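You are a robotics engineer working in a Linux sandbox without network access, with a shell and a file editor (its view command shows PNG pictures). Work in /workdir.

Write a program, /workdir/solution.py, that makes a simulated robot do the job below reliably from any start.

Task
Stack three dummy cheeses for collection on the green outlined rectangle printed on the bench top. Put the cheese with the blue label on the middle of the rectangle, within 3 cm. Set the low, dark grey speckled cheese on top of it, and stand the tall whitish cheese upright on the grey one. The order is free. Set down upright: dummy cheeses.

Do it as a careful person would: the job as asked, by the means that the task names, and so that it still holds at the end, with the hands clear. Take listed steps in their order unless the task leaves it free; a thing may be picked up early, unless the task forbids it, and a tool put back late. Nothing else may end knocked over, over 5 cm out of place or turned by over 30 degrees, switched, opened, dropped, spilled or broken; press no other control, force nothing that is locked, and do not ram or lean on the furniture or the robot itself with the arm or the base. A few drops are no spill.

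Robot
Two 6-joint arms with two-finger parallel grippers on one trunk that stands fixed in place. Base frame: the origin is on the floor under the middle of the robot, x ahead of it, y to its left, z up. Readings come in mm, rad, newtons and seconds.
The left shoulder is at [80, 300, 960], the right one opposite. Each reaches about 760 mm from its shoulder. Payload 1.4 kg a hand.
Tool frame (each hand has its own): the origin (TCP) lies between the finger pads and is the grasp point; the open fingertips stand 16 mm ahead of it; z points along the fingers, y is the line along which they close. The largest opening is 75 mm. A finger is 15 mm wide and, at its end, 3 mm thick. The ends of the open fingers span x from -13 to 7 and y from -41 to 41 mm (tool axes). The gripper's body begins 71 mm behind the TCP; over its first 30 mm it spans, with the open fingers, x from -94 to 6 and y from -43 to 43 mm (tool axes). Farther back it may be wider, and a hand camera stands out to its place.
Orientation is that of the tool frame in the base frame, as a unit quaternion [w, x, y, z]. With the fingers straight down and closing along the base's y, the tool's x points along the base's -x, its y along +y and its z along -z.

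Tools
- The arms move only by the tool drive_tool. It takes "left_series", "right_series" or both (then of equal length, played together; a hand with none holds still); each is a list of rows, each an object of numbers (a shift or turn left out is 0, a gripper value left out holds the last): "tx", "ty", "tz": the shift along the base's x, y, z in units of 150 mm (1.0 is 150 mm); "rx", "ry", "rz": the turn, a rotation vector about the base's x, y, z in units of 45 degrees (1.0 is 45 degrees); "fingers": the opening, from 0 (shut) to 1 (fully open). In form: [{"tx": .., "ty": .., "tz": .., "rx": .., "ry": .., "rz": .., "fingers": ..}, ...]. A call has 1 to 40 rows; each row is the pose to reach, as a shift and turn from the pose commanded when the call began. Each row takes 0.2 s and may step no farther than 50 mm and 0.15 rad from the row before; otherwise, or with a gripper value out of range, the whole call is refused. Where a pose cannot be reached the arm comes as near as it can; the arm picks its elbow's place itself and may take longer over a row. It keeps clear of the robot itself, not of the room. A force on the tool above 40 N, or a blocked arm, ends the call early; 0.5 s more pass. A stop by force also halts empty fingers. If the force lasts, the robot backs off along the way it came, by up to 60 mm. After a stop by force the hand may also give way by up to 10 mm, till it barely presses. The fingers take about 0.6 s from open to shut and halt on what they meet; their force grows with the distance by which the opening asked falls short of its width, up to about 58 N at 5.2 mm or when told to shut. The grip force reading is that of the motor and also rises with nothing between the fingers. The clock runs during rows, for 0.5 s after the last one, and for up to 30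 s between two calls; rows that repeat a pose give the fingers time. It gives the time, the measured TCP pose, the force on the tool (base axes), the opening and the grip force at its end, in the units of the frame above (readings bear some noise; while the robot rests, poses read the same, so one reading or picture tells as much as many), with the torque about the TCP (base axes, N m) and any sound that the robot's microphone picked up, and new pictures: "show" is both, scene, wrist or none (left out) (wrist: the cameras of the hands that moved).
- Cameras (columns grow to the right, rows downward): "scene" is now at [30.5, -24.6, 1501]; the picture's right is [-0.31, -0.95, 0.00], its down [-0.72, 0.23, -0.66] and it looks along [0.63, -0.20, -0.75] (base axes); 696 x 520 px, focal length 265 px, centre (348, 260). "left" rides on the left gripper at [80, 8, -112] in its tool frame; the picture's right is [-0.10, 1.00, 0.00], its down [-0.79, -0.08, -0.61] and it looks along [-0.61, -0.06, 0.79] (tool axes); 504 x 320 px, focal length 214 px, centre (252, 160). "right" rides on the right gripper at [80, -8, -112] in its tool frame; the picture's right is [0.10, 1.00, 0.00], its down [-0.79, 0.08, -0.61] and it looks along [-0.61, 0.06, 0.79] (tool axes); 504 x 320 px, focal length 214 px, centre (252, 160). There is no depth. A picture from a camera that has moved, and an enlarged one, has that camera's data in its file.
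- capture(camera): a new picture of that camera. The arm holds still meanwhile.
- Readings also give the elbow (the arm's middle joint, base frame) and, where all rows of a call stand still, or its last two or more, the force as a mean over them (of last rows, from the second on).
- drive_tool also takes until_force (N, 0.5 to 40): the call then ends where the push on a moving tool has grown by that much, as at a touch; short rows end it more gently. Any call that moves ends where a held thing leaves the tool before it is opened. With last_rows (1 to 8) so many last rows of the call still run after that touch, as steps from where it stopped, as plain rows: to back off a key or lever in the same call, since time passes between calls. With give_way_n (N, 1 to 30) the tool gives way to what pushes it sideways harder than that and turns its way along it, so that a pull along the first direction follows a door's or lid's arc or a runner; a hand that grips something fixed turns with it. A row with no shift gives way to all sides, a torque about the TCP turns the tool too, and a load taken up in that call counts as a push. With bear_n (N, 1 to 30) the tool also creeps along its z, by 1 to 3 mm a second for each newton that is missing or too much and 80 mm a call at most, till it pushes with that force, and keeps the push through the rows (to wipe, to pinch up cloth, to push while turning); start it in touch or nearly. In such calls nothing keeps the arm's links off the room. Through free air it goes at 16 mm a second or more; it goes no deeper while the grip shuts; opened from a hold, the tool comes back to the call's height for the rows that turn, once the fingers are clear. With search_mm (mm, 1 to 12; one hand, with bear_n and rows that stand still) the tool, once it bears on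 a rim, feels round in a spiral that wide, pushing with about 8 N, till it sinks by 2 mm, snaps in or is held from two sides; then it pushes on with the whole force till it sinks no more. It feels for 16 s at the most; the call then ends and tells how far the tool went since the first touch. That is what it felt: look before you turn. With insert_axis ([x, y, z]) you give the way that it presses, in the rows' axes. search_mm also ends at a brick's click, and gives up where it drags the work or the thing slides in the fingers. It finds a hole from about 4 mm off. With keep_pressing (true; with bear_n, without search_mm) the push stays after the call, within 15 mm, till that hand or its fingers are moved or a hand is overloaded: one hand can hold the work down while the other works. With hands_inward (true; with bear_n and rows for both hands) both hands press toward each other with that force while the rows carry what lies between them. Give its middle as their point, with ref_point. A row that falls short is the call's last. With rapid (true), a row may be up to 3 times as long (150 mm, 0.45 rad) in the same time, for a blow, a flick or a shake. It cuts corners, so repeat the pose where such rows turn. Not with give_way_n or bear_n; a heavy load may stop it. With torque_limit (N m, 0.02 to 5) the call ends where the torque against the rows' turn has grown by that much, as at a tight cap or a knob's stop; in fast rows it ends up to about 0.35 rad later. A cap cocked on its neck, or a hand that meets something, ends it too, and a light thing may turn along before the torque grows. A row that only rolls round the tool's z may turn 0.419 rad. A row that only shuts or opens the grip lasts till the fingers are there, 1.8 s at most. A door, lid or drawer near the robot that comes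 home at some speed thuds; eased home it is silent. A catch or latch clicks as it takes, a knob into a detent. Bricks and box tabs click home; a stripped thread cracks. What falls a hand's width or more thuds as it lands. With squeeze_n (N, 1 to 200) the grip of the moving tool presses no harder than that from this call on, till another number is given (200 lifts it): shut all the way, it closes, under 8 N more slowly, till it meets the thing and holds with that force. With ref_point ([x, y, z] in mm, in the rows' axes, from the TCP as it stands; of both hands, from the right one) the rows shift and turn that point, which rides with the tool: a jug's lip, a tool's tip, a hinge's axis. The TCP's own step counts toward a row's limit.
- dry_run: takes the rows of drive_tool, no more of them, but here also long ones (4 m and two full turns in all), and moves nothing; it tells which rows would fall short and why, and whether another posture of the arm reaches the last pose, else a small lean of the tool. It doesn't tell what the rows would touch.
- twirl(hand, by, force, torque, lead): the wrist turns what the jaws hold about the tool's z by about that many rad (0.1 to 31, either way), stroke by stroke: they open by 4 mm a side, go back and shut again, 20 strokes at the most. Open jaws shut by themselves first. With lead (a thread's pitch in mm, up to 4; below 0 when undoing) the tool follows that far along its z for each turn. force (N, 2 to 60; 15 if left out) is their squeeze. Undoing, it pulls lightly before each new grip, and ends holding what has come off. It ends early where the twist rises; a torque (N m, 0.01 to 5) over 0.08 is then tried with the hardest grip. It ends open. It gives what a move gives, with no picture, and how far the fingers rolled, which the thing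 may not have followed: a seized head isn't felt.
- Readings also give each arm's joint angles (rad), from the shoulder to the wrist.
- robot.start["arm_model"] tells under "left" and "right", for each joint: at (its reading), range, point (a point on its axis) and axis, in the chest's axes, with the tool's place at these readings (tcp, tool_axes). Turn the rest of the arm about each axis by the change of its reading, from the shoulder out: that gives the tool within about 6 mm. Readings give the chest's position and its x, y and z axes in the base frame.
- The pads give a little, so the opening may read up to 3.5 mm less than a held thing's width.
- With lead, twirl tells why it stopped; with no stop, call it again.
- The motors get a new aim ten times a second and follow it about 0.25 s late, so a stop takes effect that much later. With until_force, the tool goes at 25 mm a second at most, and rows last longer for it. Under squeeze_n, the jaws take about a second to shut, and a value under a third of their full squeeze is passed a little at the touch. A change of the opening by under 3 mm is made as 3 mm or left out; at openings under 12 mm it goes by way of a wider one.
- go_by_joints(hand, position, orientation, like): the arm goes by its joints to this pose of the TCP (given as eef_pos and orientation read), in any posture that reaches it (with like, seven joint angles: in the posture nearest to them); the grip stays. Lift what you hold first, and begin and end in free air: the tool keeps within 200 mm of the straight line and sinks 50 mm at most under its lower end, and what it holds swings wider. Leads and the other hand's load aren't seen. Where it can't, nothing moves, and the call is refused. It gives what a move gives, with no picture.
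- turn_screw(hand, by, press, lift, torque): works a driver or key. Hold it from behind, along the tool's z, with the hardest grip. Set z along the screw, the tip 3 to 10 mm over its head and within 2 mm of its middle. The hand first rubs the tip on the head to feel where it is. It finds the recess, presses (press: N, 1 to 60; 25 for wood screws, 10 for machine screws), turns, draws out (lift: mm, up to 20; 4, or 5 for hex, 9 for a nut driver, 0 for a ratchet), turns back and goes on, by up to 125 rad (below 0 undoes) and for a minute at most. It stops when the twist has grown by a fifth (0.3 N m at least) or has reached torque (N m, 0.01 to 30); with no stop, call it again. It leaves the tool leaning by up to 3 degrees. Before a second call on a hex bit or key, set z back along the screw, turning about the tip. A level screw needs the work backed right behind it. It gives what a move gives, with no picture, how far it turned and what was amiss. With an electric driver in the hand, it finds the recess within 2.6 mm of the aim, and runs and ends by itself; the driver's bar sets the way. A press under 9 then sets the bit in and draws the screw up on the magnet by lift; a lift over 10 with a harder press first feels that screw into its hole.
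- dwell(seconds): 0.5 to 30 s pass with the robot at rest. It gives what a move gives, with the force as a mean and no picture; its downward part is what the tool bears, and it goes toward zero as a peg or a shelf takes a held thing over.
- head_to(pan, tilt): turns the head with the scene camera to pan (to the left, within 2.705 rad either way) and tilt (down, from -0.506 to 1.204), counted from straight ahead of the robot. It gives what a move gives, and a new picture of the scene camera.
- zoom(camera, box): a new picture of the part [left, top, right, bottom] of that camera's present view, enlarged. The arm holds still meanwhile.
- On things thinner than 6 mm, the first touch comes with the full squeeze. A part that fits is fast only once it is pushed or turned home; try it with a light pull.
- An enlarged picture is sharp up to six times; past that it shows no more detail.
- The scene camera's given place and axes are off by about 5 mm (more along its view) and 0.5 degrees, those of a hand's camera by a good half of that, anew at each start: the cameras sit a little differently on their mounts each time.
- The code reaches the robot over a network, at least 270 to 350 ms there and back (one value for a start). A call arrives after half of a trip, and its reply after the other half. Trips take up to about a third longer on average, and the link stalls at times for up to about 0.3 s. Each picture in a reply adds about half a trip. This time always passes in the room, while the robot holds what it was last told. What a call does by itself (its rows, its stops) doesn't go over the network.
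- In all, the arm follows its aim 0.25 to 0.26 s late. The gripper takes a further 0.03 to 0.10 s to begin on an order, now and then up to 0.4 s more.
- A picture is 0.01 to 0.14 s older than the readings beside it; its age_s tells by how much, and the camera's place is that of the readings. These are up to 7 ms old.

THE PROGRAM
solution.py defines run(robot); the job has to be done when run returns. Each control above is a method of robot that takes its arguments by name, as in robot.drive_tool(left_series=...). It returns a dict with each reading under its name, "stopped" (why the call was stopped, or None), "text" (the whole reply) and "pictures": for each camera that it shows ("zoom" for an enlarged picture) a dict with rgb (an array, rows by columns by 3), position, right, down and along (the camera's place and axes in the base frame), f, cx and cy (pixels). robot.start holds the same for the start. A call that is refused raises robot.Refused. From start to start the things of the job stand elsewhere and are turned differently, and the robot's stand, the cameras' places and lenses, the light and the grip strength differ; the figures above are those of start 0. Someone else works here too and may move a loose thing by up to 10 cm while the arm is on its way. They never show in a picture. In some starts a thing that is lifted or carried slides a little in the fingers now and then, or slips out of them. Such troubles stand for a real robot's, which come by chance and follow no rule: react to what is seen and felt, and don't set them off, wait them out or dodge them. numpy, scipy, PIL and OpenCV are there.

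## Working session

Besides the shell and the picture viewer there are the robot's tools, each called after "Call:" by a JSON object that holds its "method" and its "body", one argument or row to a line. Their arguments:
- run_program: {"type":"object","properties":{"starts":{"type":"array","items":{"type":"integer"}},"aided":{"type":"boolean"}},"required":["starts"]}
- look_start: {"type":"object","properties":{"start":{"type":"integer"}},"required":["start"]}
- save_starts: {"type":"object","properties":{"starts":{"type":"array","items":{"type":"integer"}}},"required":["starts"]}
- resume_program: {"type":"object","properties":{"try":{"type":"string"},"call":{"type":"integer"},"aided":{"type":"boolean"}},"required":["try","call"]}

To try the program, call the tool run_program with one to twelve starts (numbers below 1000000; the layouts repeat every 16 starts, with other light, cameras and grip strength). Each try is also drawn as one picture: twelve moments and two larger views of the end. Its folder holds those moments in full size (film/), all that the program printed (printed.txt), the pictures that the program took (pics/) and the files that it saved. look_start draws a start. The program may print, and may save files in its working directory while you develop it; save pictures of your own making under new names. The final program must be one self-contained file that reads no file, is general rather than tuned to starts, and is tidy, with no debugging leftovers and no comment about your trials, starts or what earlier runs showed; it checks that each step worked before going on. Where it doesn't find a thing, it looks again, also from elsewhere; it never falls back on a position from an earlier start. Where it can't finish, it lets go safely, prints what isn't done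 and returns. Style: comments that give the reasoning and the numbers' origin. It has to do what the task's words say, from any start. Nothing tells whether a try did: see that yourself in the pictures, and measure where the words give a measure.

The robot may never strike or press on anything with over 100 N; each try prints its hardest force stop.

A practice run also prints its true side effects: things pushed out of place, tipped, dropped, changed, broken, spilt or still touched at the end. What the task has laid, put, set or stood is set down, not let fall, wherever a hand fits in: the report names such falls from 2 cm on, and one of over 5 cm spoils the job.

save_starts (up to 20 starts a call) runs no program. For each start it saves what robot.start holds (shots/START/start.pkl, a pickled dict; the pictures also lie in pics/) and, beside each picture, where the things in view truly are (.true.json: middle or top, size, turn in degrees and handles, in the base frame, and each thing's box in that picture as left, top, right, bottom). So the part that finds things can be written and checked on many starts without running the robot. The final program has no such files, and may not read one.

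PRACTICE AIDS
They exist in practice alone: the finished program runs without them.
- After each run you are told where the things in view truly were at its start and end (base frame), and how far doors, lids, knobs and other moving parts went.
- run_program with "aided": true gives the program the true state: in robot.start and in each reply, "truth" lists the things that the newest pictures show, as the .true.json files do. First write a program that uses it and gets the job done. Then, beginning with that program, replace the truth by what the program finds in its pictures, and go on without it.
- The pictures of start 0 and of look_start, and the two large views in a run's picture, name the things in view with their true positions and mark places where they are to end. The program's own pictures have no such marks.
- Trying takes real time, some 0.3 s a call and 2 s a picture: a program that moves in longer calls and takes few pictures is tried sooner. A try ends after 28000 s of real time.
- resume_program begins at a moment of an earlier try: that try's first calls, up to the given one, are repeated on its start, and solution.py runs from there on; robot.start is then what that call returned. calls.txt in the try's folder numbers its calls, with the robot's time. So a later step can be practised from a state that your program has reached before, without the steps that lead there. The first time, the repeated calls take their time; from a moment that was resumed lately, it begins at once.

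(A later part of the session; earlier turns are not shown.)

Call:
{"method": "run_program", "body": {
  "starts": [31,32,34,35,36,37,38,41,43,46],
  "aided": true
}}

```text
start 31: the program ran to its end; ended at 387 s after 232 calls; force stops 0; side effects: none; picture: runs/015_start31/film.png
truly, at the start (base frame, mm): blue-labelled dummy cheese middle [544.0, -27.0, 948.0], turned -6.0 degrees; green pick-up mark top [615.0, -115.0, 930.0], turned -90.0 degrees; ash grey dummy cheese middle [533.0, 60.0, 947.0], turned -90.0 degrees; tall white dummy cheese middle [588.0, 140.0, 959.0], turned -90.0 degrees; top right drawer middle [679.0, 55.0, 798.0], slid to 0.0 (shut 0.0, open 380.0); second right drawer middle [679.0, 55.0, 649.0], slid to 0.0 (shut 0.0, open 380.0)
truly, at the end (base frame, mm): blue-labelled dummy cheese middle [614.0, -112.0, 948.0], turned -47.0 degrees; green pick-up mark top [615.0, -115.0, 930.0], turned -90.0 degrees; ash grey dummy cheese middle [612.0, -114.0, 983.0], turned -102.0 degrees; tall white dummy cheese middle [613.0, -113.0, 1029.0], turned -118.0 degrees; round dummy cheese middle [848.0, 185.0, 954.0], turned -90.0 degrees; top right drawer middle [679.0, 55.0, 798.0], slid to 0.0 (shut 0.0, open 380.0)
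truly, parts that move: top right drawer slides from 0 (shut) to 380 (open) mm: 0 at the start, 0 to 0 on the way, 0 at the end; second right drawer slides from 0 (shut) to 380 (open) mm: 0 at the start, 0 to 0 on the way, 0 at the end

start 32: the program ran to its end; ended at 320 s after 187 calls; force stops 0; side effects: none; picture: runs/015_start32/film.png
truly, at the start (base frame, mm): blue-labelled dummy cheese middle [538.0, 8.0, 948.0], turned -4.0 degrees; green pick-up mark top [515.0, -115.0, 930.0], turned -90.0 degrees; ash grey dummy cheese middle [443.0, 36.0, 947.0], turned -85.0 degrees; tall white dummy cheese middle [500.0, 140.0, 959.0], turned -90.0 degrees; top right drawer middle [579.0, 55.0, 798.0], slid to 0.0 (shut 0.0, open 380.0); reject tray middle [750.0, -100.0, 955.0], turned -90.0 degrees; undersized dummy cheese middle [750.0, -60.0, 947.0], turned -90.0 degrees; second right drawer middle [579.0, 55.0, 649.0], slid to 0.0 (shut 0.0, open 380.0)
truly, at the end (base frame, mm): blue-labelled dummy cheese middle [512.0, -116.0, 948.0], turned -54.0 degrees; green pick-up mark top [515.0, -115.0, 930.0], turned -90.0 degrees; ash grey dummy cheese middle [510.0, -114.0, 983.0], turned -97.0 degrees; tall white dummy cheese middle [512.0, -113.0, 1029.0], turned -113.0 degrees; round dummy cheese middle [760.0, 185.0, 954.0], turned -90.0 degrees; pass tray middle [750.0, 140.0, 955.0], turned -90.0 degrees; reject tray middle [750.0, -100.0, 955.0], turned -90.0 degrees; undersized dummy cheese middle [750.0, -60.0, 947.0], turned -90.0 degrees; top right drawer middle [579.0, 55.0, 798.0], slid to 0.0 (shut 0.0, open 380.0); flat orange dummy cheese middle [850.0, 300.0, 944.0], turned -90.0 degrees; wire rack middle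 [785.0, 520.0, 936.0], turned -89.0 degrees
truly, parts that move: top right drawer slides from 0 (shut) to 380 (open) mm: 0 at the start, 0 to 0 on the way, 0 at the end; second right drawer slides from 0 (shut) to 380 (open) mm: 0 at the start, 0 to 0 on the way, 0 at the end

start 34: the program ran to its end; ended at 358 s after 216 calls; force stops 0; side effects: none; picture: runs/015_start34/film.png
truly, at the start (base frame, mm): blue-labelled dummy cheese middle [598.0, -17.0, 948.0], turned -167.0 degrees; green pick-up mark top [565.0, -165.0, 930.0], turned -90.0 degrees; ash grey dummy cheese middle [483.0, 4.0, 947.0], turned -45.0 degrees; tall white dummy cheese middle [537.0, 108.0, 959.0], turned -57.0 degrees; top right drawer middle [629.0, 5.0, 798.0], slid to 0.0 (shut 0.0, open 380.0)
truly, at the end (base frame, mm): blue-labelled dummy cheese middle [565.0, -161.0, 948.0], turned 131.0 degrees; green pick-up mark top [565.0, -165.0, 930.0], turned -90.0 degrees; ash grey dummy cheese middle [565.0, -161.0, 983.0], turned -67.0 degrees; tall white dummy cheese middle [567.0, -160.0, 1029.0], turned -162.0 degrees; reject tray middle [800.0, -150.0, 955.0], turned -90.0 degrees; undersized dummy cheese middle [800.0, -110.0, 947.0], turned -90.0 degrees; round dummy cheese middle [810.0, 135.0, 954.0], turned -90.0 degrees; pass tray middle [800.0, 90.0, 955.0], turned -90.0 degrees; wire rack middle [835.0, 470.0, 936.0], turned -89.0 degrees
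truly, parts that move: top right drawer slides from 0 (shut) to 380 (open) mm: 0 at the start, 0 to 0 on the way, 0 at the end; second right drawer slides from 0 (shut) to 380 (open) mm: 0 at the start, 0 to 0 on the way, 0 at the end
Looking again, because a move was stopped in row 5 (right hand): the held thing left the tool.

start 35: the program ran to its end; ended at 382 s after 227 calls; force stops 0; side effects: none; picture: runs/015_start35/film.png
truly, at the start (base frame, mm): blue-labelled dummy cheese middle [577.0, -30.0, 948.0], turned -161.0 degrees; green pick-up mark top [565.0, -165.0, 930.0], turned -90.0 degrees; ash grey dummy cheese middle [484.0, -20.0, 947.0], turned 163.0 degrees; tall white dummy cheese middle [534.0, 106.0, 959.0], turned -69.0 degrees; top right drawer middle [629.0, 5.0, 798.0], slid to 0.0 (shut 0.0, open 380.0)
truly, at the end (base frame, mm): blue-labelled dummy cheese middle [566.0, -166.0, 948.0], turned -164.0 degrees; green pick-up mark top [565.0, -165.0, 930.0], turned -90.0 degrees; ash grey dummy cheese middle [564.0, -167.0, 983.0], turned 117.0 degrees; tall white dummy cheese middle [565.0, -166.0, 1029.0], turned -96.0 degrees; reject tray middle [800.0, -150.0, 955.0], turned -90.0 degrees; round dummy cheese middle [810.0, 135.0, 954.0], turned -90.0 degrees; undersized dummy cheese middle [800.0, -110.0, 947.0], turned -90.0 degrees; pass tray middle [800.0, 90.0, 955.0], turned -90.0 degrees; top right drawer middle [629.0, 5.0, 798.0], slid to 0.0 (shut 0.0, open 380.0); wire rack middle [835.0, 470.0, 936.0], turned -89.0 degrees
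truly, parts that move: top right drawer slides from 0 (shut) to 380 (open) mm: 0 at the start, 0 to 0 on the way, 0 at the end; second right drawer slides from 0 (shut) to 380 (open) mm: 0 at the start, 0 to 0 on the way, 0 at the end

start 36: the program ran to its end; ended at 280 s after 161 calls; force stops 0; side effects: none; picture: runs/015_start36/film.png
truly, at the start (base frame, mm): blue-labelled dummy cheese middle [579.0, 113.0, 948.0], turned 90.0 degrees; green pick-up mark top [565.0, -65.0, 930.0], turned -90.0 degrees; ash grey dummy cheese middle [495.0, 110.0, 947.0], turned -90.0 degrees; tall white dummy cheese middle [528.0, 223.0, 959.0], turned -161.0 degrees; top right drawer middle [629.0, 105.0, 798.0], slid to 0.0 (shut 0.0, open 380.0); second right drawer middle [629.0, 105.0, 649.0], slid to 0.0 (shut 0.0, open 380.0)
truly, at the end (base frame, mm): blue-labelled dummy cheese middle [566.0, -67.0, 948.0], turned 113.0 degrees; green pick-up mark top [565.0, -65.0, 930.0], turned -90.0 degrees; ash grey dummy cheese middle [566.0, -67.0, 983.0], turned -106.0 degrees; tall white dummy cheese middle [565.0, -66.0, 1029.0], turned 173.0 degrees; round dummy cheese middle [810.0, 235.0, 954.0], turned -90.0 degrees; pass tray middle [800.0, 190.0, 955.0], turned -90.0 degrees; top right drawer middle [629.0, 105.0, 798.0], slid to 0.0 (shut 0.0, open 380.0); reject tray middle [800.0, -50.0, 955.0], turned -90.0 degrees
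truly, parts that move: top right drawer slides from 0 (shut) to 380 (open) mm: 0 at the start, 0 to 0 on the way, 0 at the end; second right drawer slides from 0 (shut) to 380 (open) mm: 0 at the start, 0 to 0 on the way, 0 at the end

start 37: the program ran to its end; ended at 305 s after 176 calls; force stops 0; side effects: none; picture: runs/015_start37/film.png
truly, at the start (base frame, mm): blue-labelled dummy cheese middle [600.0, 69.0, 948.0], turned -90.0 degrees; green pick-up mark top [565.0, -65.0, 930.0], turned -90.0 degrees; ash grey dummy cheese middle [479.0, 78.0, 947.0], turned -75.0 degrees; tall white dummy cheese middle [550.0, 190.0, 959.0], turned -90.0 degrees; top right drawer middle [629.0, 105.0, 798.0], slid to 0.0 (shut 0.0, open 380.0); second right drawer middle [629.0, 105.0, 649.0], slid to 0.0 (shut 0.0, open 380.0)
truly, at the end (base frame, mm): blue-labelled dummy cheese middle [563.0, -63.0, 948.0], turned -113.0 degrees; green pick-up mark top [565.0, -65.0, 930.0], turned -90.0 degrees; ash grey dummy cheese middle [565.0, -63.0, 983.0], turned -95.0 degrees; tall white dummy cheese middle [563.0, -61.0, 1029.0], turned 157.0 degrees; round dummy cheese middle [810.0, 235.0, 954.0], turned -90.0 degrees; pass tray middle [800.0, 190.0, 955.0], turned -90.0 degrees; top right drawer middle [629.0, 105.0, 798.0], slid to 0.0 (shut 0.0, open 380.0); reject tray middle [800.0, -50.0, 955.0], turned -90.0 degrees
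truly, parts that move: top right drawer slides from 0 (shut) to 380 (open) mm: 0 at the start, 0 to 0 on the way, 0 at the end; second right drawer slides from 0 (shut) to 380 (open) mm: 0 at the start, 0 to 0 on the way, 0 at the end
Looking again, because a move was stopped in row 8 (left hand): the held thing left the tool.

start 38: the program ran to its end; ended at 376 s after 217 calls; force stops 0; side effects: none; picture: runs/015_start38/film.png
truly, at the start (base frame, mm): blue-labelled dummy cheese middle [511.0, -110.0, 948.0], turned 13.0 degrees; green pick-up mark top [565.0, -165.0, 930.0], turned -90.0 degrees; ash grey dummy cheese middle [532.0, 0.0, 947.0], turned -18.0 degrees; tall white dummy cheese middle [550.0, 90.0, 959.0], turned -90.0 degrees; top right drawer middle [629.0, 5.0, 798.0], slid to 0.0 (shut 0.0, open 380.0)
truly, at the end (base frame, mm): blue-labelled dummy cheese middle [565.0, -160.0, 948.0], turned 6.0 degrees; green pick-up mark top [565.0, -165.0, 930.0], turned -90.0 degrees; ash grey dummy cheese middle [563.0, -161.0, 983.0], turned -27.0 degrees; tall white dummy cheese middle [562.0, -160.0, 1029.0], turned -31.0 degrees; reject tray middle [800.0, -150.0, 955.0], turned -90.0 degrees; undersized dummy cheese middle [800.0, -110.0, 947.0], turned -90.0 degrees; round dummy cheese middle [810.0, 135.0, 954.0], turned -90.0 degrees; top right drawer middle [629.0, 5.0, 798.0], slid to 0.0 (shut 0.0, open 380.0); pass tray middle [800.0, 90.0, 955.0], turned -90.0 degrees; wire rack middle [835.0, 470.0, 936.0], turned -89.0 degrees
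truly, parts that move: top right drawer slides from 0 (shut) to 380 (open) mm: 0 at the start, 0 to 0 on the way, 0 at the end; second right drawer slides from 0 (shut) to 380 (open) mm: 0 at the start, 0 to 0 on the way, 0 at the end; emergency stop slides from 0 (shut) to 7 (open) mm: 0 at the start, 0 to 0 on the way, 0 at the end
Looking again, because a move was stopped in row 9 (right hand): the held thing left the tool.

start 41: the program ran to its end; ended at 286 s after 165 calls; force stops 0; side effects: none; picture: runs/015_start41/film.png
truly, at the start (base frame, mm): blue-labelled dummy cheese middle [557.0, -49.0, 948.0], turned -180.0 degrees; green pick-up mark top [565.0, -165.0, 930.0], turned -90.0 degrees; ash grey dummy cheese middle [476.0, -28.0, 947.0], turned 79.0 degrees; tall white dummy cheese middle [550.0, 90.0, 959.0], turned -90.0 degrees; top right drawer middle [629.0, 5.0, 798.0], slid to 0.0 (shut 0.0, open 380.0)
truly, at the end (base frame, mm): blue-labelled dummy cheese middle [563.0, -166.0, 948.0], turned 173.0 degrees; green pick-up mark top [565.0, -165.0, 930.0], turned -90.0 degrees; ash grey dummy cheese middle [564.0, -166.0, 983.0], turned 49.0 degrees; tall white dummy cheese middle [566.0, -166.0, 1029.0], turned -106.0 degrees; reject tray middle [800.0, -150.0, 955.0], turned -90.0 degrees; round dummy cheese middle [810.0, 135.0, 954.0], turned -90.0 degrees; undersized dummy cheese middle [800.0, -110.0, 947.0], turned -90.0 degrees; pass tray middle [800.0, 90.0, 955.0], turned -90.0 degrees; top right drawer middle [629.0, 5.0, 798.0], slid to 0.0 (shut 0.0, open 380.0)
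truly, parts that move: top right drawer slides from 0 (shut) to 380 (open) mm: 0 at the start, 0 to 0 on the way, 0 at the end; second right drawer slides from 0 (shut) to 380 (open) mm: 0 at the start, 0 to 0 on the way, 0 at the end
Looking again, because the tall cheese is not where it was.
Looking again, because a move was stopped in row 5 (right hand): the held thing left the tool.

start 43: the program ran to its end; ended at 303 s after 176 calls; force stops 0; side effects: none; picture: runs/015_start43/film.png
truly, at the start (base frame, mm): blue-labelled dummy cheese middle [580.0, 40.0, 948.0], turned -90.0 degrees; green pick-up mark top [565.0, -115.0, 930.0], turned -90.0 degrees; ash grey dummy cheese middle [487.0, 35.0, 947.0], turned 119.0 degrees; tall white dummy cheese middle [530.0, 161.0, 959.0], turned 116.0 degrees; top right drawer middle [629.0, 55.0, 798.0], slid to 0.0 (shut 0.0, open 380.0)
truly, at the end (base frame, mm): blue-labelled dummy cheese middle [564.0, -119.0, 948.0], turned -74.0 degrees; green pick-up mark top [565.0, -115.0, 930.0], turned -90.0 degrees; ash grey dummy cheese middle [563.0, -121.0, 983.0], turned 97.0 degrees; tall white dummy cheese middle [561.0, -122.0, 1029.0], turned 103.0 degrees; round dummy cheese middle [810.0, 185.0, 954.0], turned -90.0 degrees; pass tray middle [800.0, 140.0, 955.0], turned -90.0 degrees; top right drawer middle [629.0, 55.0, 798.0], slid to 0.0 (shut 0.0, open 380.0); reject tray middle [800.0, -100.0, 955.0], turned -90.0 degrees; undersized dummy cheese middle [800.0, -60.0, 947.0], turned -90.0 degrees
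truly, parts that move: top right drawer slides from 0 (shut) to 380 (open) mm: 0 at the start, 0 to 0 on the way, 0 at the end; second right drawer slides from 0 (shut) to 380 (open) mm: 0 at the start, 0 to 0 on the way, 0 at the end
Looking again, because the grey cheese is not where it was.

start 46: the program ran to its end; ended at 308 s after 183 calls; force stops 0; side effects: none; picture: runs/015_start46/film.png
truly, at the start (base frame, mm): blue-labelled dummy cheese middle [538.0, -76.0, 948.0], turned -159.0 degrees; green pick-up mark top [424.0, -163.0, 930.0], turned -135.0 degrees; ash grey dummy cheese middle [472.0, 4.0, 947.0], turned 63.0 degrees; tall white dummy cheese middle [594.0, 28.0, 959.0], turned -135.0 degrees; reject tray middle [601.0, -318.0, 955.0], turned -135.0 degrees; undersized dummy cheese middle [629.0, -290.0, 947.0], turned -135.0 degrees; top right drawer middle [590.0, -88.0, 798.0], slid to 0.0 (shut 0.0, open 380.0)
truly, at the end (base frame, mm): blue-labelled dummy cheese middle [427.0, -157.0, 948.0], turned -166.0 degrees; green pick-up mark top [424.0, -163.0, 930.0], turned -135.0 degrees; ash grey dummy cheese middle [426.0, -157.0, 983.0], turned 47.0 degrees; tall white dummy cheese middle [427.0, -159.0, 1029.0], turned -160.0 degrees; reject tray middle [601.0, -318.0, 955.0], turned -135.0 degrees; undersized dummy cheese middle [629.0, -290.0, 947.0], turned -135.0 degrees; pass tray middle [771.0, -149.0, 955.0], turned -135.0 degrees; top right drawer middle [590.0, -88.0, 798.0], slid to 0.0 (shut 0.0, open 380.0); round dummy cheese middle [810.0, -124.0, 954.0], turned -135.0 degrees; emergency stop middle [772.0, -567.0, 1023.0], slid to 0.0 (shut 0.0, open 7.0); scan button middle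 [826.0, -522.0, 1000.0], slid to -0.0 (shut 0.0, open 4.0); suction cup middle [877.0, -297.0, 949.0], turned -135.0 degrees
truly, parts that move: top right drawer slides from 0 (shut) to 380 (open) mm: 0 at the start, 0 to 0 on the way, 0 at the end; emergency stop slides from 0 (shut) to 7 (open) mm: 0 at the start, 0 to 0 on the way, 0 at the end; scan button slides from 0 (shut) to 4 (open) mm: -0 at the start, -0 to -0 on the way, -0 at the end; second right drawer slides from 0 (shut) to 380 (open) mm: 0 at the start, 0 to 0 on the way, 0 at the end
Looking again, because a move was stopped in row 5 (left hand): the held thing left the tool.
```

```bash
cd /workdir/dev; cat mk.sh; wc -l src/*.py; cat src/a_view.py src/b_cheese.py
```

```text
#!/bin/sh
cd /workdir/dev/src
cat a_view.py b_cheese.py c_hand.py d_plan.py e_job.py > ../clean.py
if [ "$1" = dev ]; then cat ../clean.py x_dev.py $2 > /workdir/solution.py; else cp ../clean.py /workdir/solution.py; fi
python3 -c "import ast;ast.parse(open('/workdir/solution.py').read())" && wc -l /workdir/solution.py
  190 src/a_view.py
  256 src/b_cheese.py
  269 src/c_hand.py
  180 src/d_plan.py
  276 src/e_job.py
   94 src/x_aided.py
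   61 src/x_dev.py
    6 src/x_resume.py
   18 src/x_scramble.py
 1350 total
import collections
import itertools

import cv2
import numpy as np
from scipy import ndimage
from scipy.optimize import least_squares
from scipy.spatial.transform import Rotation

UP = np.array([0.0, 0.0, 1.0])


# ---------------------------------------------------------------- pictures

def turn(vector):
    """The matrix (or matrices) of a rotation vector (or several)."""
    return Rotation.from_rotvec(vector).as_matrix()


def heading(angle):
    """The level unit vector at an angle from the base's x."""
    return np.stack([np.cos(angle), np.sin(angle), np.zeros_like(angle)], -1)


def unit(vectors):
    return vectors / np.maximum(np.linalg.norm(vectors, axis=-1, keepdims=True), 1e-9)


def grid(*axes):
    """All combinations of the given values, one to a row."""
    return np.array(list(itertools.product(*axes)), float)


def around(points, margin):
    """The corners of a cube about each of some points."""
    return (np.reshape(points, (-1, 1, 3)) + grid(*[(-margin, margin)] * 3)).reshape(-1, 3)


def blur(image, sigma):
    return cv2.GaussianBlur(image, (0, 0), max(sigma, 0.3))


def disc(width):
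    return cv2.getStructuringElement(cv2.MORPH_ELLIPSE, (max(3, int(width) | 1),) * 2)


def sample(image, pixels, outside=0.0):
    """A one-channel image's values at (column, row) places."""
    return ndimage.map_coordinates(image, [pixels[..., 1], pixels[..., 0]], order=1, cval=outside)


class View:
    """A picture with its pinhole camera."""

    def __init__(self, picture):
        self.rgb = np.asarray(picture["rgb"], np.float32)
        self.at = np.array(picture["position"], float)
        self.axes = np.array([picture["right"], picture["down"], picture["along"]], float)
        self.f = picture["f"]
        # The camera's centre counts from the picture's edge, arrays from a pixel's middle.
        self.centre = np.array([picture["cx"], picture["cy"]]) - 0.5
        self.layers = None  # what rind_edges derives from the picture, kept for its next call

    def correct(self, rotation, pivot, shift=0.0):
        """Turn the camera about a point, then shift it."""
        self.at = pivot + rotation @ (self.at - pivot) + shift
        self.axes = self.axes @ rotation.T
        return self

    def pixel(self, points):
        seen = (points - self.at) @ self.axes.T
        return self.centre + self.f * seen[..., :2] / np.maximum(seen[..., 2:], 1.0)

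    def ray(self, pixels):
        flat = (np.asarray(pixels) - self.centre) / self.f
        return flat @ self.axes[:2] + self.axes[2]

    def on_level(self, pixels, height):
        ray = self.ray(pixels)
        return self.at + ray * (height - self.at[2]) / ray[..., 2:]

    def scale(self, point):
        """Pixels to the millimetre at a point."""
        return self.f / max((point - self.at) @ self.axes[2], 1.0)

    def holds(self, pixels, border=2):
        return np.all((pixels > border) & (pixels < np.array(self.rgb.shape[1::-1]) - 1 - border), -1)


def zoom(robot, camera, whole, points):
    """An enlarged picture of the part of a camera's whole view that holds some points."""
    size = np.array(whole.rgb.shape[1::-1], float)
    pixels = np.clip(whole.pixel(points), 0, size)
    # Keep the picture's shape; past six times it shows no more.
    box = size * np.clip((np.ptp(pixels, axis=0) / size).max(), 1 / 6, 1)
    corner = np.clip((pixels.min(0) + pixels.max(0) - box) / 2, 0, size - box)
    return robot.zoom(camera=camera, box=np.rint(np.r_[corner, corner + box]).astype(int).tolist())["pictures"]["zoom"]


# ----------------------------------------------------------- the rectangle

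# The printed outline measures 210 x 160 mm between the middles of its 4 mm lines.
# Being flat and of known size, it is also the gauge for the bench's height and the hands' errors.
MARK_HALF = np.array([105.0, 80.0])
MARK_LINE = 4.0


def outline_samples(count=24):
    """Points on the outline, clear of its corners, and the line's direction at each."""
    corners = np.c_[MARK_HALF * [(1, 1), (-1, 1), (-1, -1), (1, -1)], np.zeros(4)]
    sides = np.roll(corners, -1, 0) - corners
    points = corners[:, None] + np.linspace(0.06, 0.94, count)[:, None] * sides[:, None]
    return points.reshape(-1, 3), np.repeat(unit(sides), count, 0)


OUTLINE, OUTLINE_WAY = outline_samples()


def green_ink(view, scale):
    """How much each pixel looks like a thin green line on a pale, plain ground (0 to 1)."""
    light = np.log(blur(view.rgb, 0.6) + 10)
    ground = cv2.morphologyEx(light, cv2.MORPH_CLOSE, disc(2 * MARK_LINE * scale + 5))
    red, green, _ = np.moveaxis(ground - light, -1, 0)
    # Green ink takes up to a third less of the green than of the red; grey lines take both alike.
    # The cameras smear colour more than brightness, so colour only gates the line.
    ink = red * np.clip(8 * blur(red - green, 1.5) / (blur(red, 1.5) + 0.02), 0, 1)
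    pale = (ground.min(-1) > np.log(90)) & (np.ptp(ground, axis=-1) < 0.35)
    return np.tanh(3 * ink) * pale


def fit_outline(view, ink, rotation, middle):
    """Pull a guessed pose of the rectangle onto the ink: (share of it on ink, rotation, middle)."""
    width = max(MARK_LINE * view.scale(middle), 2.5)
    share = 0.0
    for span in (3.0, 2.0, 1.4, 1.4):
        points = OUTLINE @ rotation.T
        pixels = view.pixel(middle + points)
        across = unit(view.pixel(middle + points + OUTLINE_WAY @ rotation.T) - pixels)[:, ::-1] * [1, -1]
        steps = np.linspace(-span * width, span * width, 41)
        profile = sample(ink, pixels[:, None] + steps[:, None] * across[:, None])
        found = (profile.max(1) > 0.2) & view.holds(pixels, width)
        if found.sum() < 20:
            return 0.0, rotation, middle
        weight = np.maximum(profile - 0.5 * profile.max(1, keepdims=True), 0)[found]
        lines = pixels[found] + across[found] * (weight @ steps / weight.sum(1))[:, None]

        def misses(change):
            moved = view.pixel(middle + change[3:] + points[found] @ turn(change[:3]).T)
            # The small pull toward no change only matters where whole sides are hidden.
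            return np.r_[((moved - lines) * across[found]).sum(1), 10 * change[:3], 0.03 * change[3:]]

        fit = least_squares(misses, np.zeros(6), loss="cauchy", f_scale=0.1 * span * width,
                            x_scale=[0.01] * 3 + [1] * 3)
        rotation, middle = turn(fit.x[:3]) @ rotation, middle + fit.x[3:]
        share = np.sum(np.abs(fit.fun[:-6]) < 0.25 * width) / len(OUTLINE)
    return share, rotation, middle


def search_outline(view):
    """Find the rectangle anywhere within the arms' reach in a head picture, as fit_outline gives it."""
    ink = green_ink(view, view.f / 800)
    cell = 4.0
    xs, ys = np.arange(100, 950, cell), np.arange(-750, 750, cell)
    guesses = []
    # Work benches are about this high; the fit then gets the height from the outline's size.
    for height in (870, 900, 930, 960, 990):
        places = np.stack([*np.meshgrid(xs, ys, indexing="ij"), np.full((len(xs), len(ys)), height)], -1)
        plan = blur(sample(ink, view.pixel(places)), 1.0)
        for yaw in np.radians(np.arange(0, 180, 4)):
            stencil = np.zeros((71, 71), np.float32)
            cells = np.rint((OUTLINE @ turn(yaw * UP).T)[:, :2] / cell).astype(int) + 35
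            stencil[cells[:, 0], cells[:, 1]] = 1
            match = cv2.filter2D(plan, -1, stencil, borderType=cv2.BORDER_CONSTANT)
            guesses.append((match.max(), yaw, places.reshape(-1, 3)[match.argmax()]))
    guesses.sort(key=lambda guess: -guess[0])
    return max((fit_outline(view, ink, turn(yaw * UP), middle) for _, yaw, middle in guesses[:4]),
               key=lambda fit: fit[0])


def sight_outline(view, rotation, middle, tcp):
    """Find the rectangle in a hand's picture, which may be off by some degrees about the TCP."""
    ink = green_ink(view, 1.5 * view.scale(middle))
    errors = grid(*[np.radians(np.arange(-9, 10, 1.5))] * 3, *[(-8, 0, 8)] * 3)
    turns = turn(errors[:, :3])
    middles = tcp + turns @ (middle - tcp) + errors[:, 3:]
    points = middles[:, None] + OUTLINE[::3] @ np.swapaxes(turns @ rotation, 1, 2)
    match = sample(blur(cv2.dilate(ink, disc(5)), 2.0), view.pixel(points)).sum(1)
    return max((fit_outline(view, ink, turns[i] @ rotation, middles[i]) for i in np.argsort(-match)[:40:4]),
               key=lambda fit: fit[0])



# ----------------------------------------------------------------- cheeses

def barrel(side):
    """Points on a round body, from (radius, height over its middle) along its side."""
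    radius, height = np.array(side, float).T[..., None, None]
    return (radius * heading(np.linspace(0, 2 * np.pi, 32, endpoint=False)) + height * UP).reshape(-1, 3)


# The dummies' sizes in mm. grip is the TCP's height over the base: a little over the middle, so that
# a cheese hangs level and the fingertips stay over its base. The sides were fitted to outlines in pictures.
Kind = collections.namedtuple("Kind", "name radius height grip side")
BLUE = Kind("blue-labelled", 30, 36, 22, ((29, -19.4), (30.7, -14), (30.7, -4), (29, 8), (26.5, 14.7), (14, 18)))
GREY = Kind("grey", 31, 34, 22, ((30, -18.8), (31.6, -14), (31.6, -5), (30, 6), (28.2, 12), (25, 15.2)))
TALL = Kind("tall", 26, 58, 35, ((25, -30.4), (26.7, -25), (26.7, -9), (25.2, 11), (23, 24.3), (17, 28.4)))
STACK = (BLUE, GREY, TALL)


class Cheese:
    """An upright cheese at a place. match is the share of its outline that a picture bore out."""

    def __init__(self, kind, middle, match=0.0):
        self.kind, self.middle, self.match = kind, np.array(middle, float), match
        self.radius = kind.radius
        self.base, self.top = self.middle[2] + np.array([-0.5, 0.5]) * kind.height
        self.skin = self.middle + barrel(kind.side)

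    def moved(self, by, match=0.0):
        return Cheese(self.kind, self.middle + by, match)

    def distance(self, point):
        """How far a point (or several) lies from the cheese's axis."""
        return np.linalg.norm((point - self.middle)[..., :2], axis=-1)

    def is_over(self, other):
        return self.distance(other.middle) < other.radius and self.base > other.middle[2]

    def silhouette(self, view):
        return cv2.convexHull(view.pixel(self.skin).astype(np.float32))[:, 0]

    def rim(self, view, count=64):
        """Evenly spread pixels on the silhouette, and the way out of it at each."""
        corners = self.silhouette(view)
        corners = np.r_[corners, corners[:1]]
        along = np.r_[0, np.cumsum(np.linalg.norm(np.diff(corners, axis=0), axis=1))]
        places = np.linspace(0, along[-1], count, endpoint=False)
        pixels = np.stack([np.interp(places, along, values) for values in corners.T], -1)
        return pixels, unit(np.roll(pixels, -1, 0) - np.roll(pixels, 1, 0))[:, ::-1] * [1, -1]

    def mask(self, view):
        blank = np.zeros(view.rgb.shape[:2], np.uint8)
        return cv2.fillConvexPoly(blank, np.rint(self.silhouette(view)).astype(np.int32), 1)

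    def unhidden(self, view, others):
        """The part of a picture in which no other cheese can hide this one."""
        hidden = np.zeros(view.rgb.shape[:2], np.uint8)
        for other in others:
            if np.linalg.norm(other.middle - view.at) < np.linalg.norm(self.middle - view.at):
                hidden |= other.mask(view)
        return 1 - cv2.dilate(hidden, disc(4 * view.scale(self.middle)))


# Edges are looked for on lines across the expected outline, at these millimetres from it.
ACROSS_STEP = 0.4
ACROSS = ACROSS_STEP * np.arange(-75, 76)
# A cheese's true outline scores 0.3 to 0.7, bare bench under 0.2, and a wrong kind's outline under 0.35.
GOOD_MATCH, SURE_MATCH = 0.24, 0.38


def wrinkles_in(light, scale, width):
    """How fast the log of the light changes, per mm, in the direction in which it changes least within a width.

    Wrinkles slope every way, whereas straight lines and edges give nothing.
    """
    down, right = np.gradient(scale * light)
    xx, yy, xy = (blur(product, width * scale) for product in (right * right, down * down, right * down))
    return np.sqrt(np.maximum((xx + yy) / 2 - np.hypot((xx - yy) / 2, xy), 0))


def band_mean(values, start, end, lines=1):
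    """For each place on those lines, the mean of some values from start to end mm farther out, over so many lines."""
    size = (lines, round((end - start) / ACROSS_STEP) + 1)
    return np.roll(ndimage.uniform_filter(values, size, mode="wrap"), -round((start + end) / 2 / ACROSS_STEP), 1)


def rind_edges(view, unhidden, cheese):
    """How much each place across an outline looks like the rind's end: an edge, wrinkled inside, plain outside.

    That holds in any light, whereas a cheese may look darker or paler than the bench.
    """
    scale = view.scale(cheese.middle)
    if view.layers is None:
        light = blur(np.log(view.rgb + 15), max(0.8, 0.35 * scale))
        grey = light.mean(-1)
        # Colour counts threefold, as shadows have none.
        view.layers = np.dstack([3 * light - 2 * grey[..., None], wrinkles_in(grey, scale, 1)]).astype(np.float32)
    pixels, outward = cheese.rim(view)
    lines = pixels[:, None] + scale * ACROSS[:, None] * outward[:, None]
    aside = 0.8 * scale * outward[:, None, ::-1] * [1, -1]
    strip = np.mean([cv2.remap(view.layers, (lines + side * aside).astype(np.float32), None, cv2.INTER_LINEAR,
                               borderMode=cv2.BORDER_REPLICATE) for side in (-1, 0, 1)], 0)
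    hue, wrinkles = strip[..., 0] - strip[..., 1], strip[..., 3]
    slope = np.sqrt((np.gradient(strip[..., :3], ACROSS_STEP, axis=1) ** 2).mean(-1))
    # The hue varies by under 0.25 on a rind; the green lines and the trays are off by over 0.5.
    rind_hued = np.clip(2 - np.abs(hue - np.median(hue[:, ACROSS < -14])) / 0.25, 0, 1)
    # The smoothest parts of a rind have about 0.4 of its usual wrinkles; the cameras' grain gives 0.004.
    wrinkled = 2 * band_mean(wrinkles, -2.4, -2.4, 3) / max(0.4 * np.median(wrinkles[:, ACROSS < -5]), 0.007) - 1
    inside = np.clip(wrinkled, 0, 1) * band_mean(rind_hued, -0.8, -0.8)
    outside = band_mean(slope * ndimage.minimum_filter1d(rind_hued, 7, axis=1), 1.6, 4.0)
    peak = slope / (ndimage.maximum_filter1d(slope, 7, axis=1) + 1e-6)
    # True edges change the light by over 3 % a millimetre.
    edges = peak * inside * np.maximum(slope - outside, 0) / (slope + outside + 0.03)
    seen = view.holds(pixels, 4 * scale) & (sample(unhidden, pixels) > 0)
    return pixels, outward, edges * seen[:, None], seen


def trace_ring(edges):
    """The smooth closed line within 5 mm of the expected outline that gathers most edge: (offsets, strengths)."""
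    near = np.abs(ACROSS) <= 5
    offsets, count = ACROSS[near], len(edges)
    gains = edges[:, near] - 0.006 * offsets ** 2
    bends = 0.15 * (offsets[:, None] - offsets) ** 2
    totals, sources = np.zeros(len(offsets)), []
    # Twice round, keeping the middle, so that the line has no loose ends.
    for gain in np.r_[gains, gains]:
        sources.append((totals - bends).argmax(1))
        totals = (totals - bends).max(1) + gain
    line = [totals.argmax()]
    for source in sources[:0:-1]:
        line.append(source[line[-1]])
    line = np.roll(line[::-1][count // 2:count // 2 + count], count // 2)
    return offsets[line], np.maximum(gains[np.arange(count), line], 0)


def fit_cheese(view, cheese, others, height_known=False):
    """Find a cheese within 14 mm, across the view, of where it is expected. Size or height gives its distance."""
    scale, height = view.scale(cheese.middle), cheese.middle[2]
    unhidden = cheese.unhidden(view, others)

    _, outward, edges, _ = rind_edges(view, unhidden, cheese)
    edges = ndimage.gaussian_filter1d(edges, 3, axis=1)
    sight = unit(cheese.middle - view.at)
    level = unit(np.cross(sight, UP))
    shifts = grid(*[np.arange(-14, 15)] * 2) @ [level, np.cross(sight, level)]
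    offsets = (view.pixel(cheese.middle + shifts) - view.pixel(cheese.middle)) @ outward.T / scale
    places = np.searchsorted(ACROSS[:-1], offsets + np.array([-1.5, 0, 1.5])[:, None, None])
    cheese = cheese.moved(shifts[edges[np.arange(len(edges)), places].sum(-1).max(0).argmax()])

    for _ in range(2):
        pixels, outward, edges, seen = rind_edges(view, unhidden, cheese)
        offsets, strengths = trace_ring(edges)
        extent = (pixels * outward).sum(1) + offsets * view.scale(cheese.middle)

        def misses(shift):
            return ((view.pixel(cheese.skin + shift) @ outward.T).max(0) - extent) / scale

        def errors(shift):
            # The small pull toward no change only matters where most of the outline is hidden.
            return np.r_[np.sqrt(strengths) * misses(shift), 0.01 * shift,
                         height_known * (cheese.middle[2] + shift[2] - height)]

        shift = least_squares(errors, np.zeros(3), loss="soft_l1", f_scale=0.7).x
        borne_out = (strengths / (1 + (misses(shift) / 1.5) ** 4))[seen]
        if len(borne_out) < 20:
            return cheese.moved(0.0)
        # A wrong shape can follow most of an outline, so the weakest fifth counts as much as the whole.
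        weakest = ndimage.uniform_filter1d(borne_out, 13, mode="wrap").min()
        cheese = cheese.moved(shift, (borne_out.mean() + weakest) / 2)
    return cheese


def label_blue(rgb):
    """Where a picture has the label's strong blue."""
    red, green, blue = np.moveaxis(rgb, -1, 0)
    return (blue > 1.5 * red + 10) & (blue > 1.25 * green + 10)


def wrinkled_patches(view, bare):
    """Cheese-sized patches of pale, wrinkled surface in a head picture, each as bench points behind it.

    bare holds points of the bare bench, which show its colour and the camera's grain.
    """
    scale, bench, bare = view.scale(bare.mean(0)), bare[0, 2], view.pixel(bare)
    wrinkle = wrinkles_in(np.log(blur(view.rgb.mean(-1), 0.7 * scale) + 15), scale, 3)
    tone = np.log(blur(view.rgb, 2 * scale) + 15)
    tone -= [np.median(sample(tone[..., channel], bare)) for channel in range(3)]
    # The cheeses reach 0.01 to 0.09. Trays are more strongly coloured, arms and drawers darker.
    rind = (wrinkle > max(0.007, 2.5 * np.median(sample(wrinkle, bare)))) & (np.ptp(tone, axis=-1) < 0.42)
    cover = blur((rind & (tone.mean(-1) > -1.0) | label_blue(view.rgb)).astype(np.float32), 4 * scale) > 0.5
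    # The smallest cheese is 26 mm from middle to rim; lettering and handles are thinner.
    depth = ndimage.distance_transform_edt(cv2.morphologyEx(cover.astype(np.uint8), cv2.MORPH_CLOSE, disc(14 * scale)))
    depth *= (blur(tone.mean(-1), 13 * scale) > -0.65) / scale
    labels, count = ndimage.label(depth > 19)
    patches = [[] for _ in range(count)]
    while depth.max() > 19:
        column, row = cv2.minMaxLoc(depth)[3]
        patches[labels[row, column] - 1].append((column, row))
        cv2.circle(depth, (column, row), int(18 * scale), 0, -1)
    return [view.on_level(np.array(pixels), bench) for pixels in patches if pixels]


def colours_of(view, cheese, others):
    """A cheese's yellowness (log of red and green over blue), and its shares of label and of other strong colour."""
    inner = cv2.erode(cheese.mask(view), disc(4 * view.scale(cheese.middle))) & cheese.unhidden(view, others)
    rgb = view.rgb[inner > 0]
    if len(rgb) < 50:
        return 0.0, 0.0, 1.0
    red, green, blue = np.log(rgb + 15).T
    label = label_blue(rgb)
    return np.percentile((red + green) / 2 - blue, 70), label.mean(), np.mean(
        ~label & (np.abs(red - green - np.median(red - green)) > 0.17))


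# The ways in which the cheeses can stand on one another, from the top down.
PILES = [pile for count in (1, 2, 3) for pile in itertools.permutations(STACK, count) if TALL not in pile[1:]]


def fit_pile(view, kinds, behind):
    """The pile of these kinds that stands before a bench point, as (cheese, yellowness); None if it doesn't."""
    pile, yellows = [], []
    for index, kind in enumerate(kinds):
        level = behind[2] + sum(lower.height for lower in kinds[index:]) - kind.height / 2
        guess = np.r_[pile[-1].middle[:2], level] if pile else view.on_level(view.pixel(behind), level)
        seen = fit_cheese(view, Cheese(kind, guess), pile, height_known=bool(pile))
        # The top one's size gives its height to about 4 mm, which tells the storey; the storey then gives it exactly.
        if seen.match < GOOD_MATCH or abs(seen.middle[2] - level) > 17:
            return None
        cheese = Cheese(kind, view.on_level(view.pixel(seen.middle), level), seen.match)
        yellow, label, foreign = colours_of(view, cheese, pile)
        # Where nothing covers it, the label fills 9 to 20 % of its cheese.
        if foreign > 0.06 or not (pile[-1].is_over(cheese) if pile else (label > 0.03) == (kind is BLUE)):
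            return None
        pile, yellows = pile + [cheese], yellows + [yellow]
    return list(zip(pile, yellows))


def choose_piles(piles, eye):
    """The three cheeses by kind, from the piles that best explain what an eye sees; None unless all show."""
    def same_place(one, other):
        """Whether two piles claim the same part of the picture: middles under 35 mm apart across the view."""
        return any(np.linalg.norm(np.cross(unit(a.middle - eye), b.middle - eye)) < 35 for a, _ in one for b, _ in other)

    best, most = None, 0.0
    for choice in (choice for count in (1, 2, 3) for choice in itertools.combinations(piles, count)):
        members = sum(choice, [])
        yellow = {cheese.kind: value for cheese, value in members}
        if not len(members) == len(yellow) == 3:
            continue
        # Whatever the light, the labelled cheese is yellower than the other two by 0.09 or more.
        # That names a covered one, and keeps the unlabelled yellow cheeses from passing for grey or white.
        contrast = yellow[BLUE] - max(yellow[GREY], yellow[TALL])
        worth = sum(cheese.match for cheese, _ in members) + 2 * contrast
        if contrast > 0.05 and worth > most and not any(same_place(*pair) for pair in itertools.combinations(choice, 2)):
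            best, most = {cheese.kind: cheese for cheese, _ in members}, worth
    return best
```

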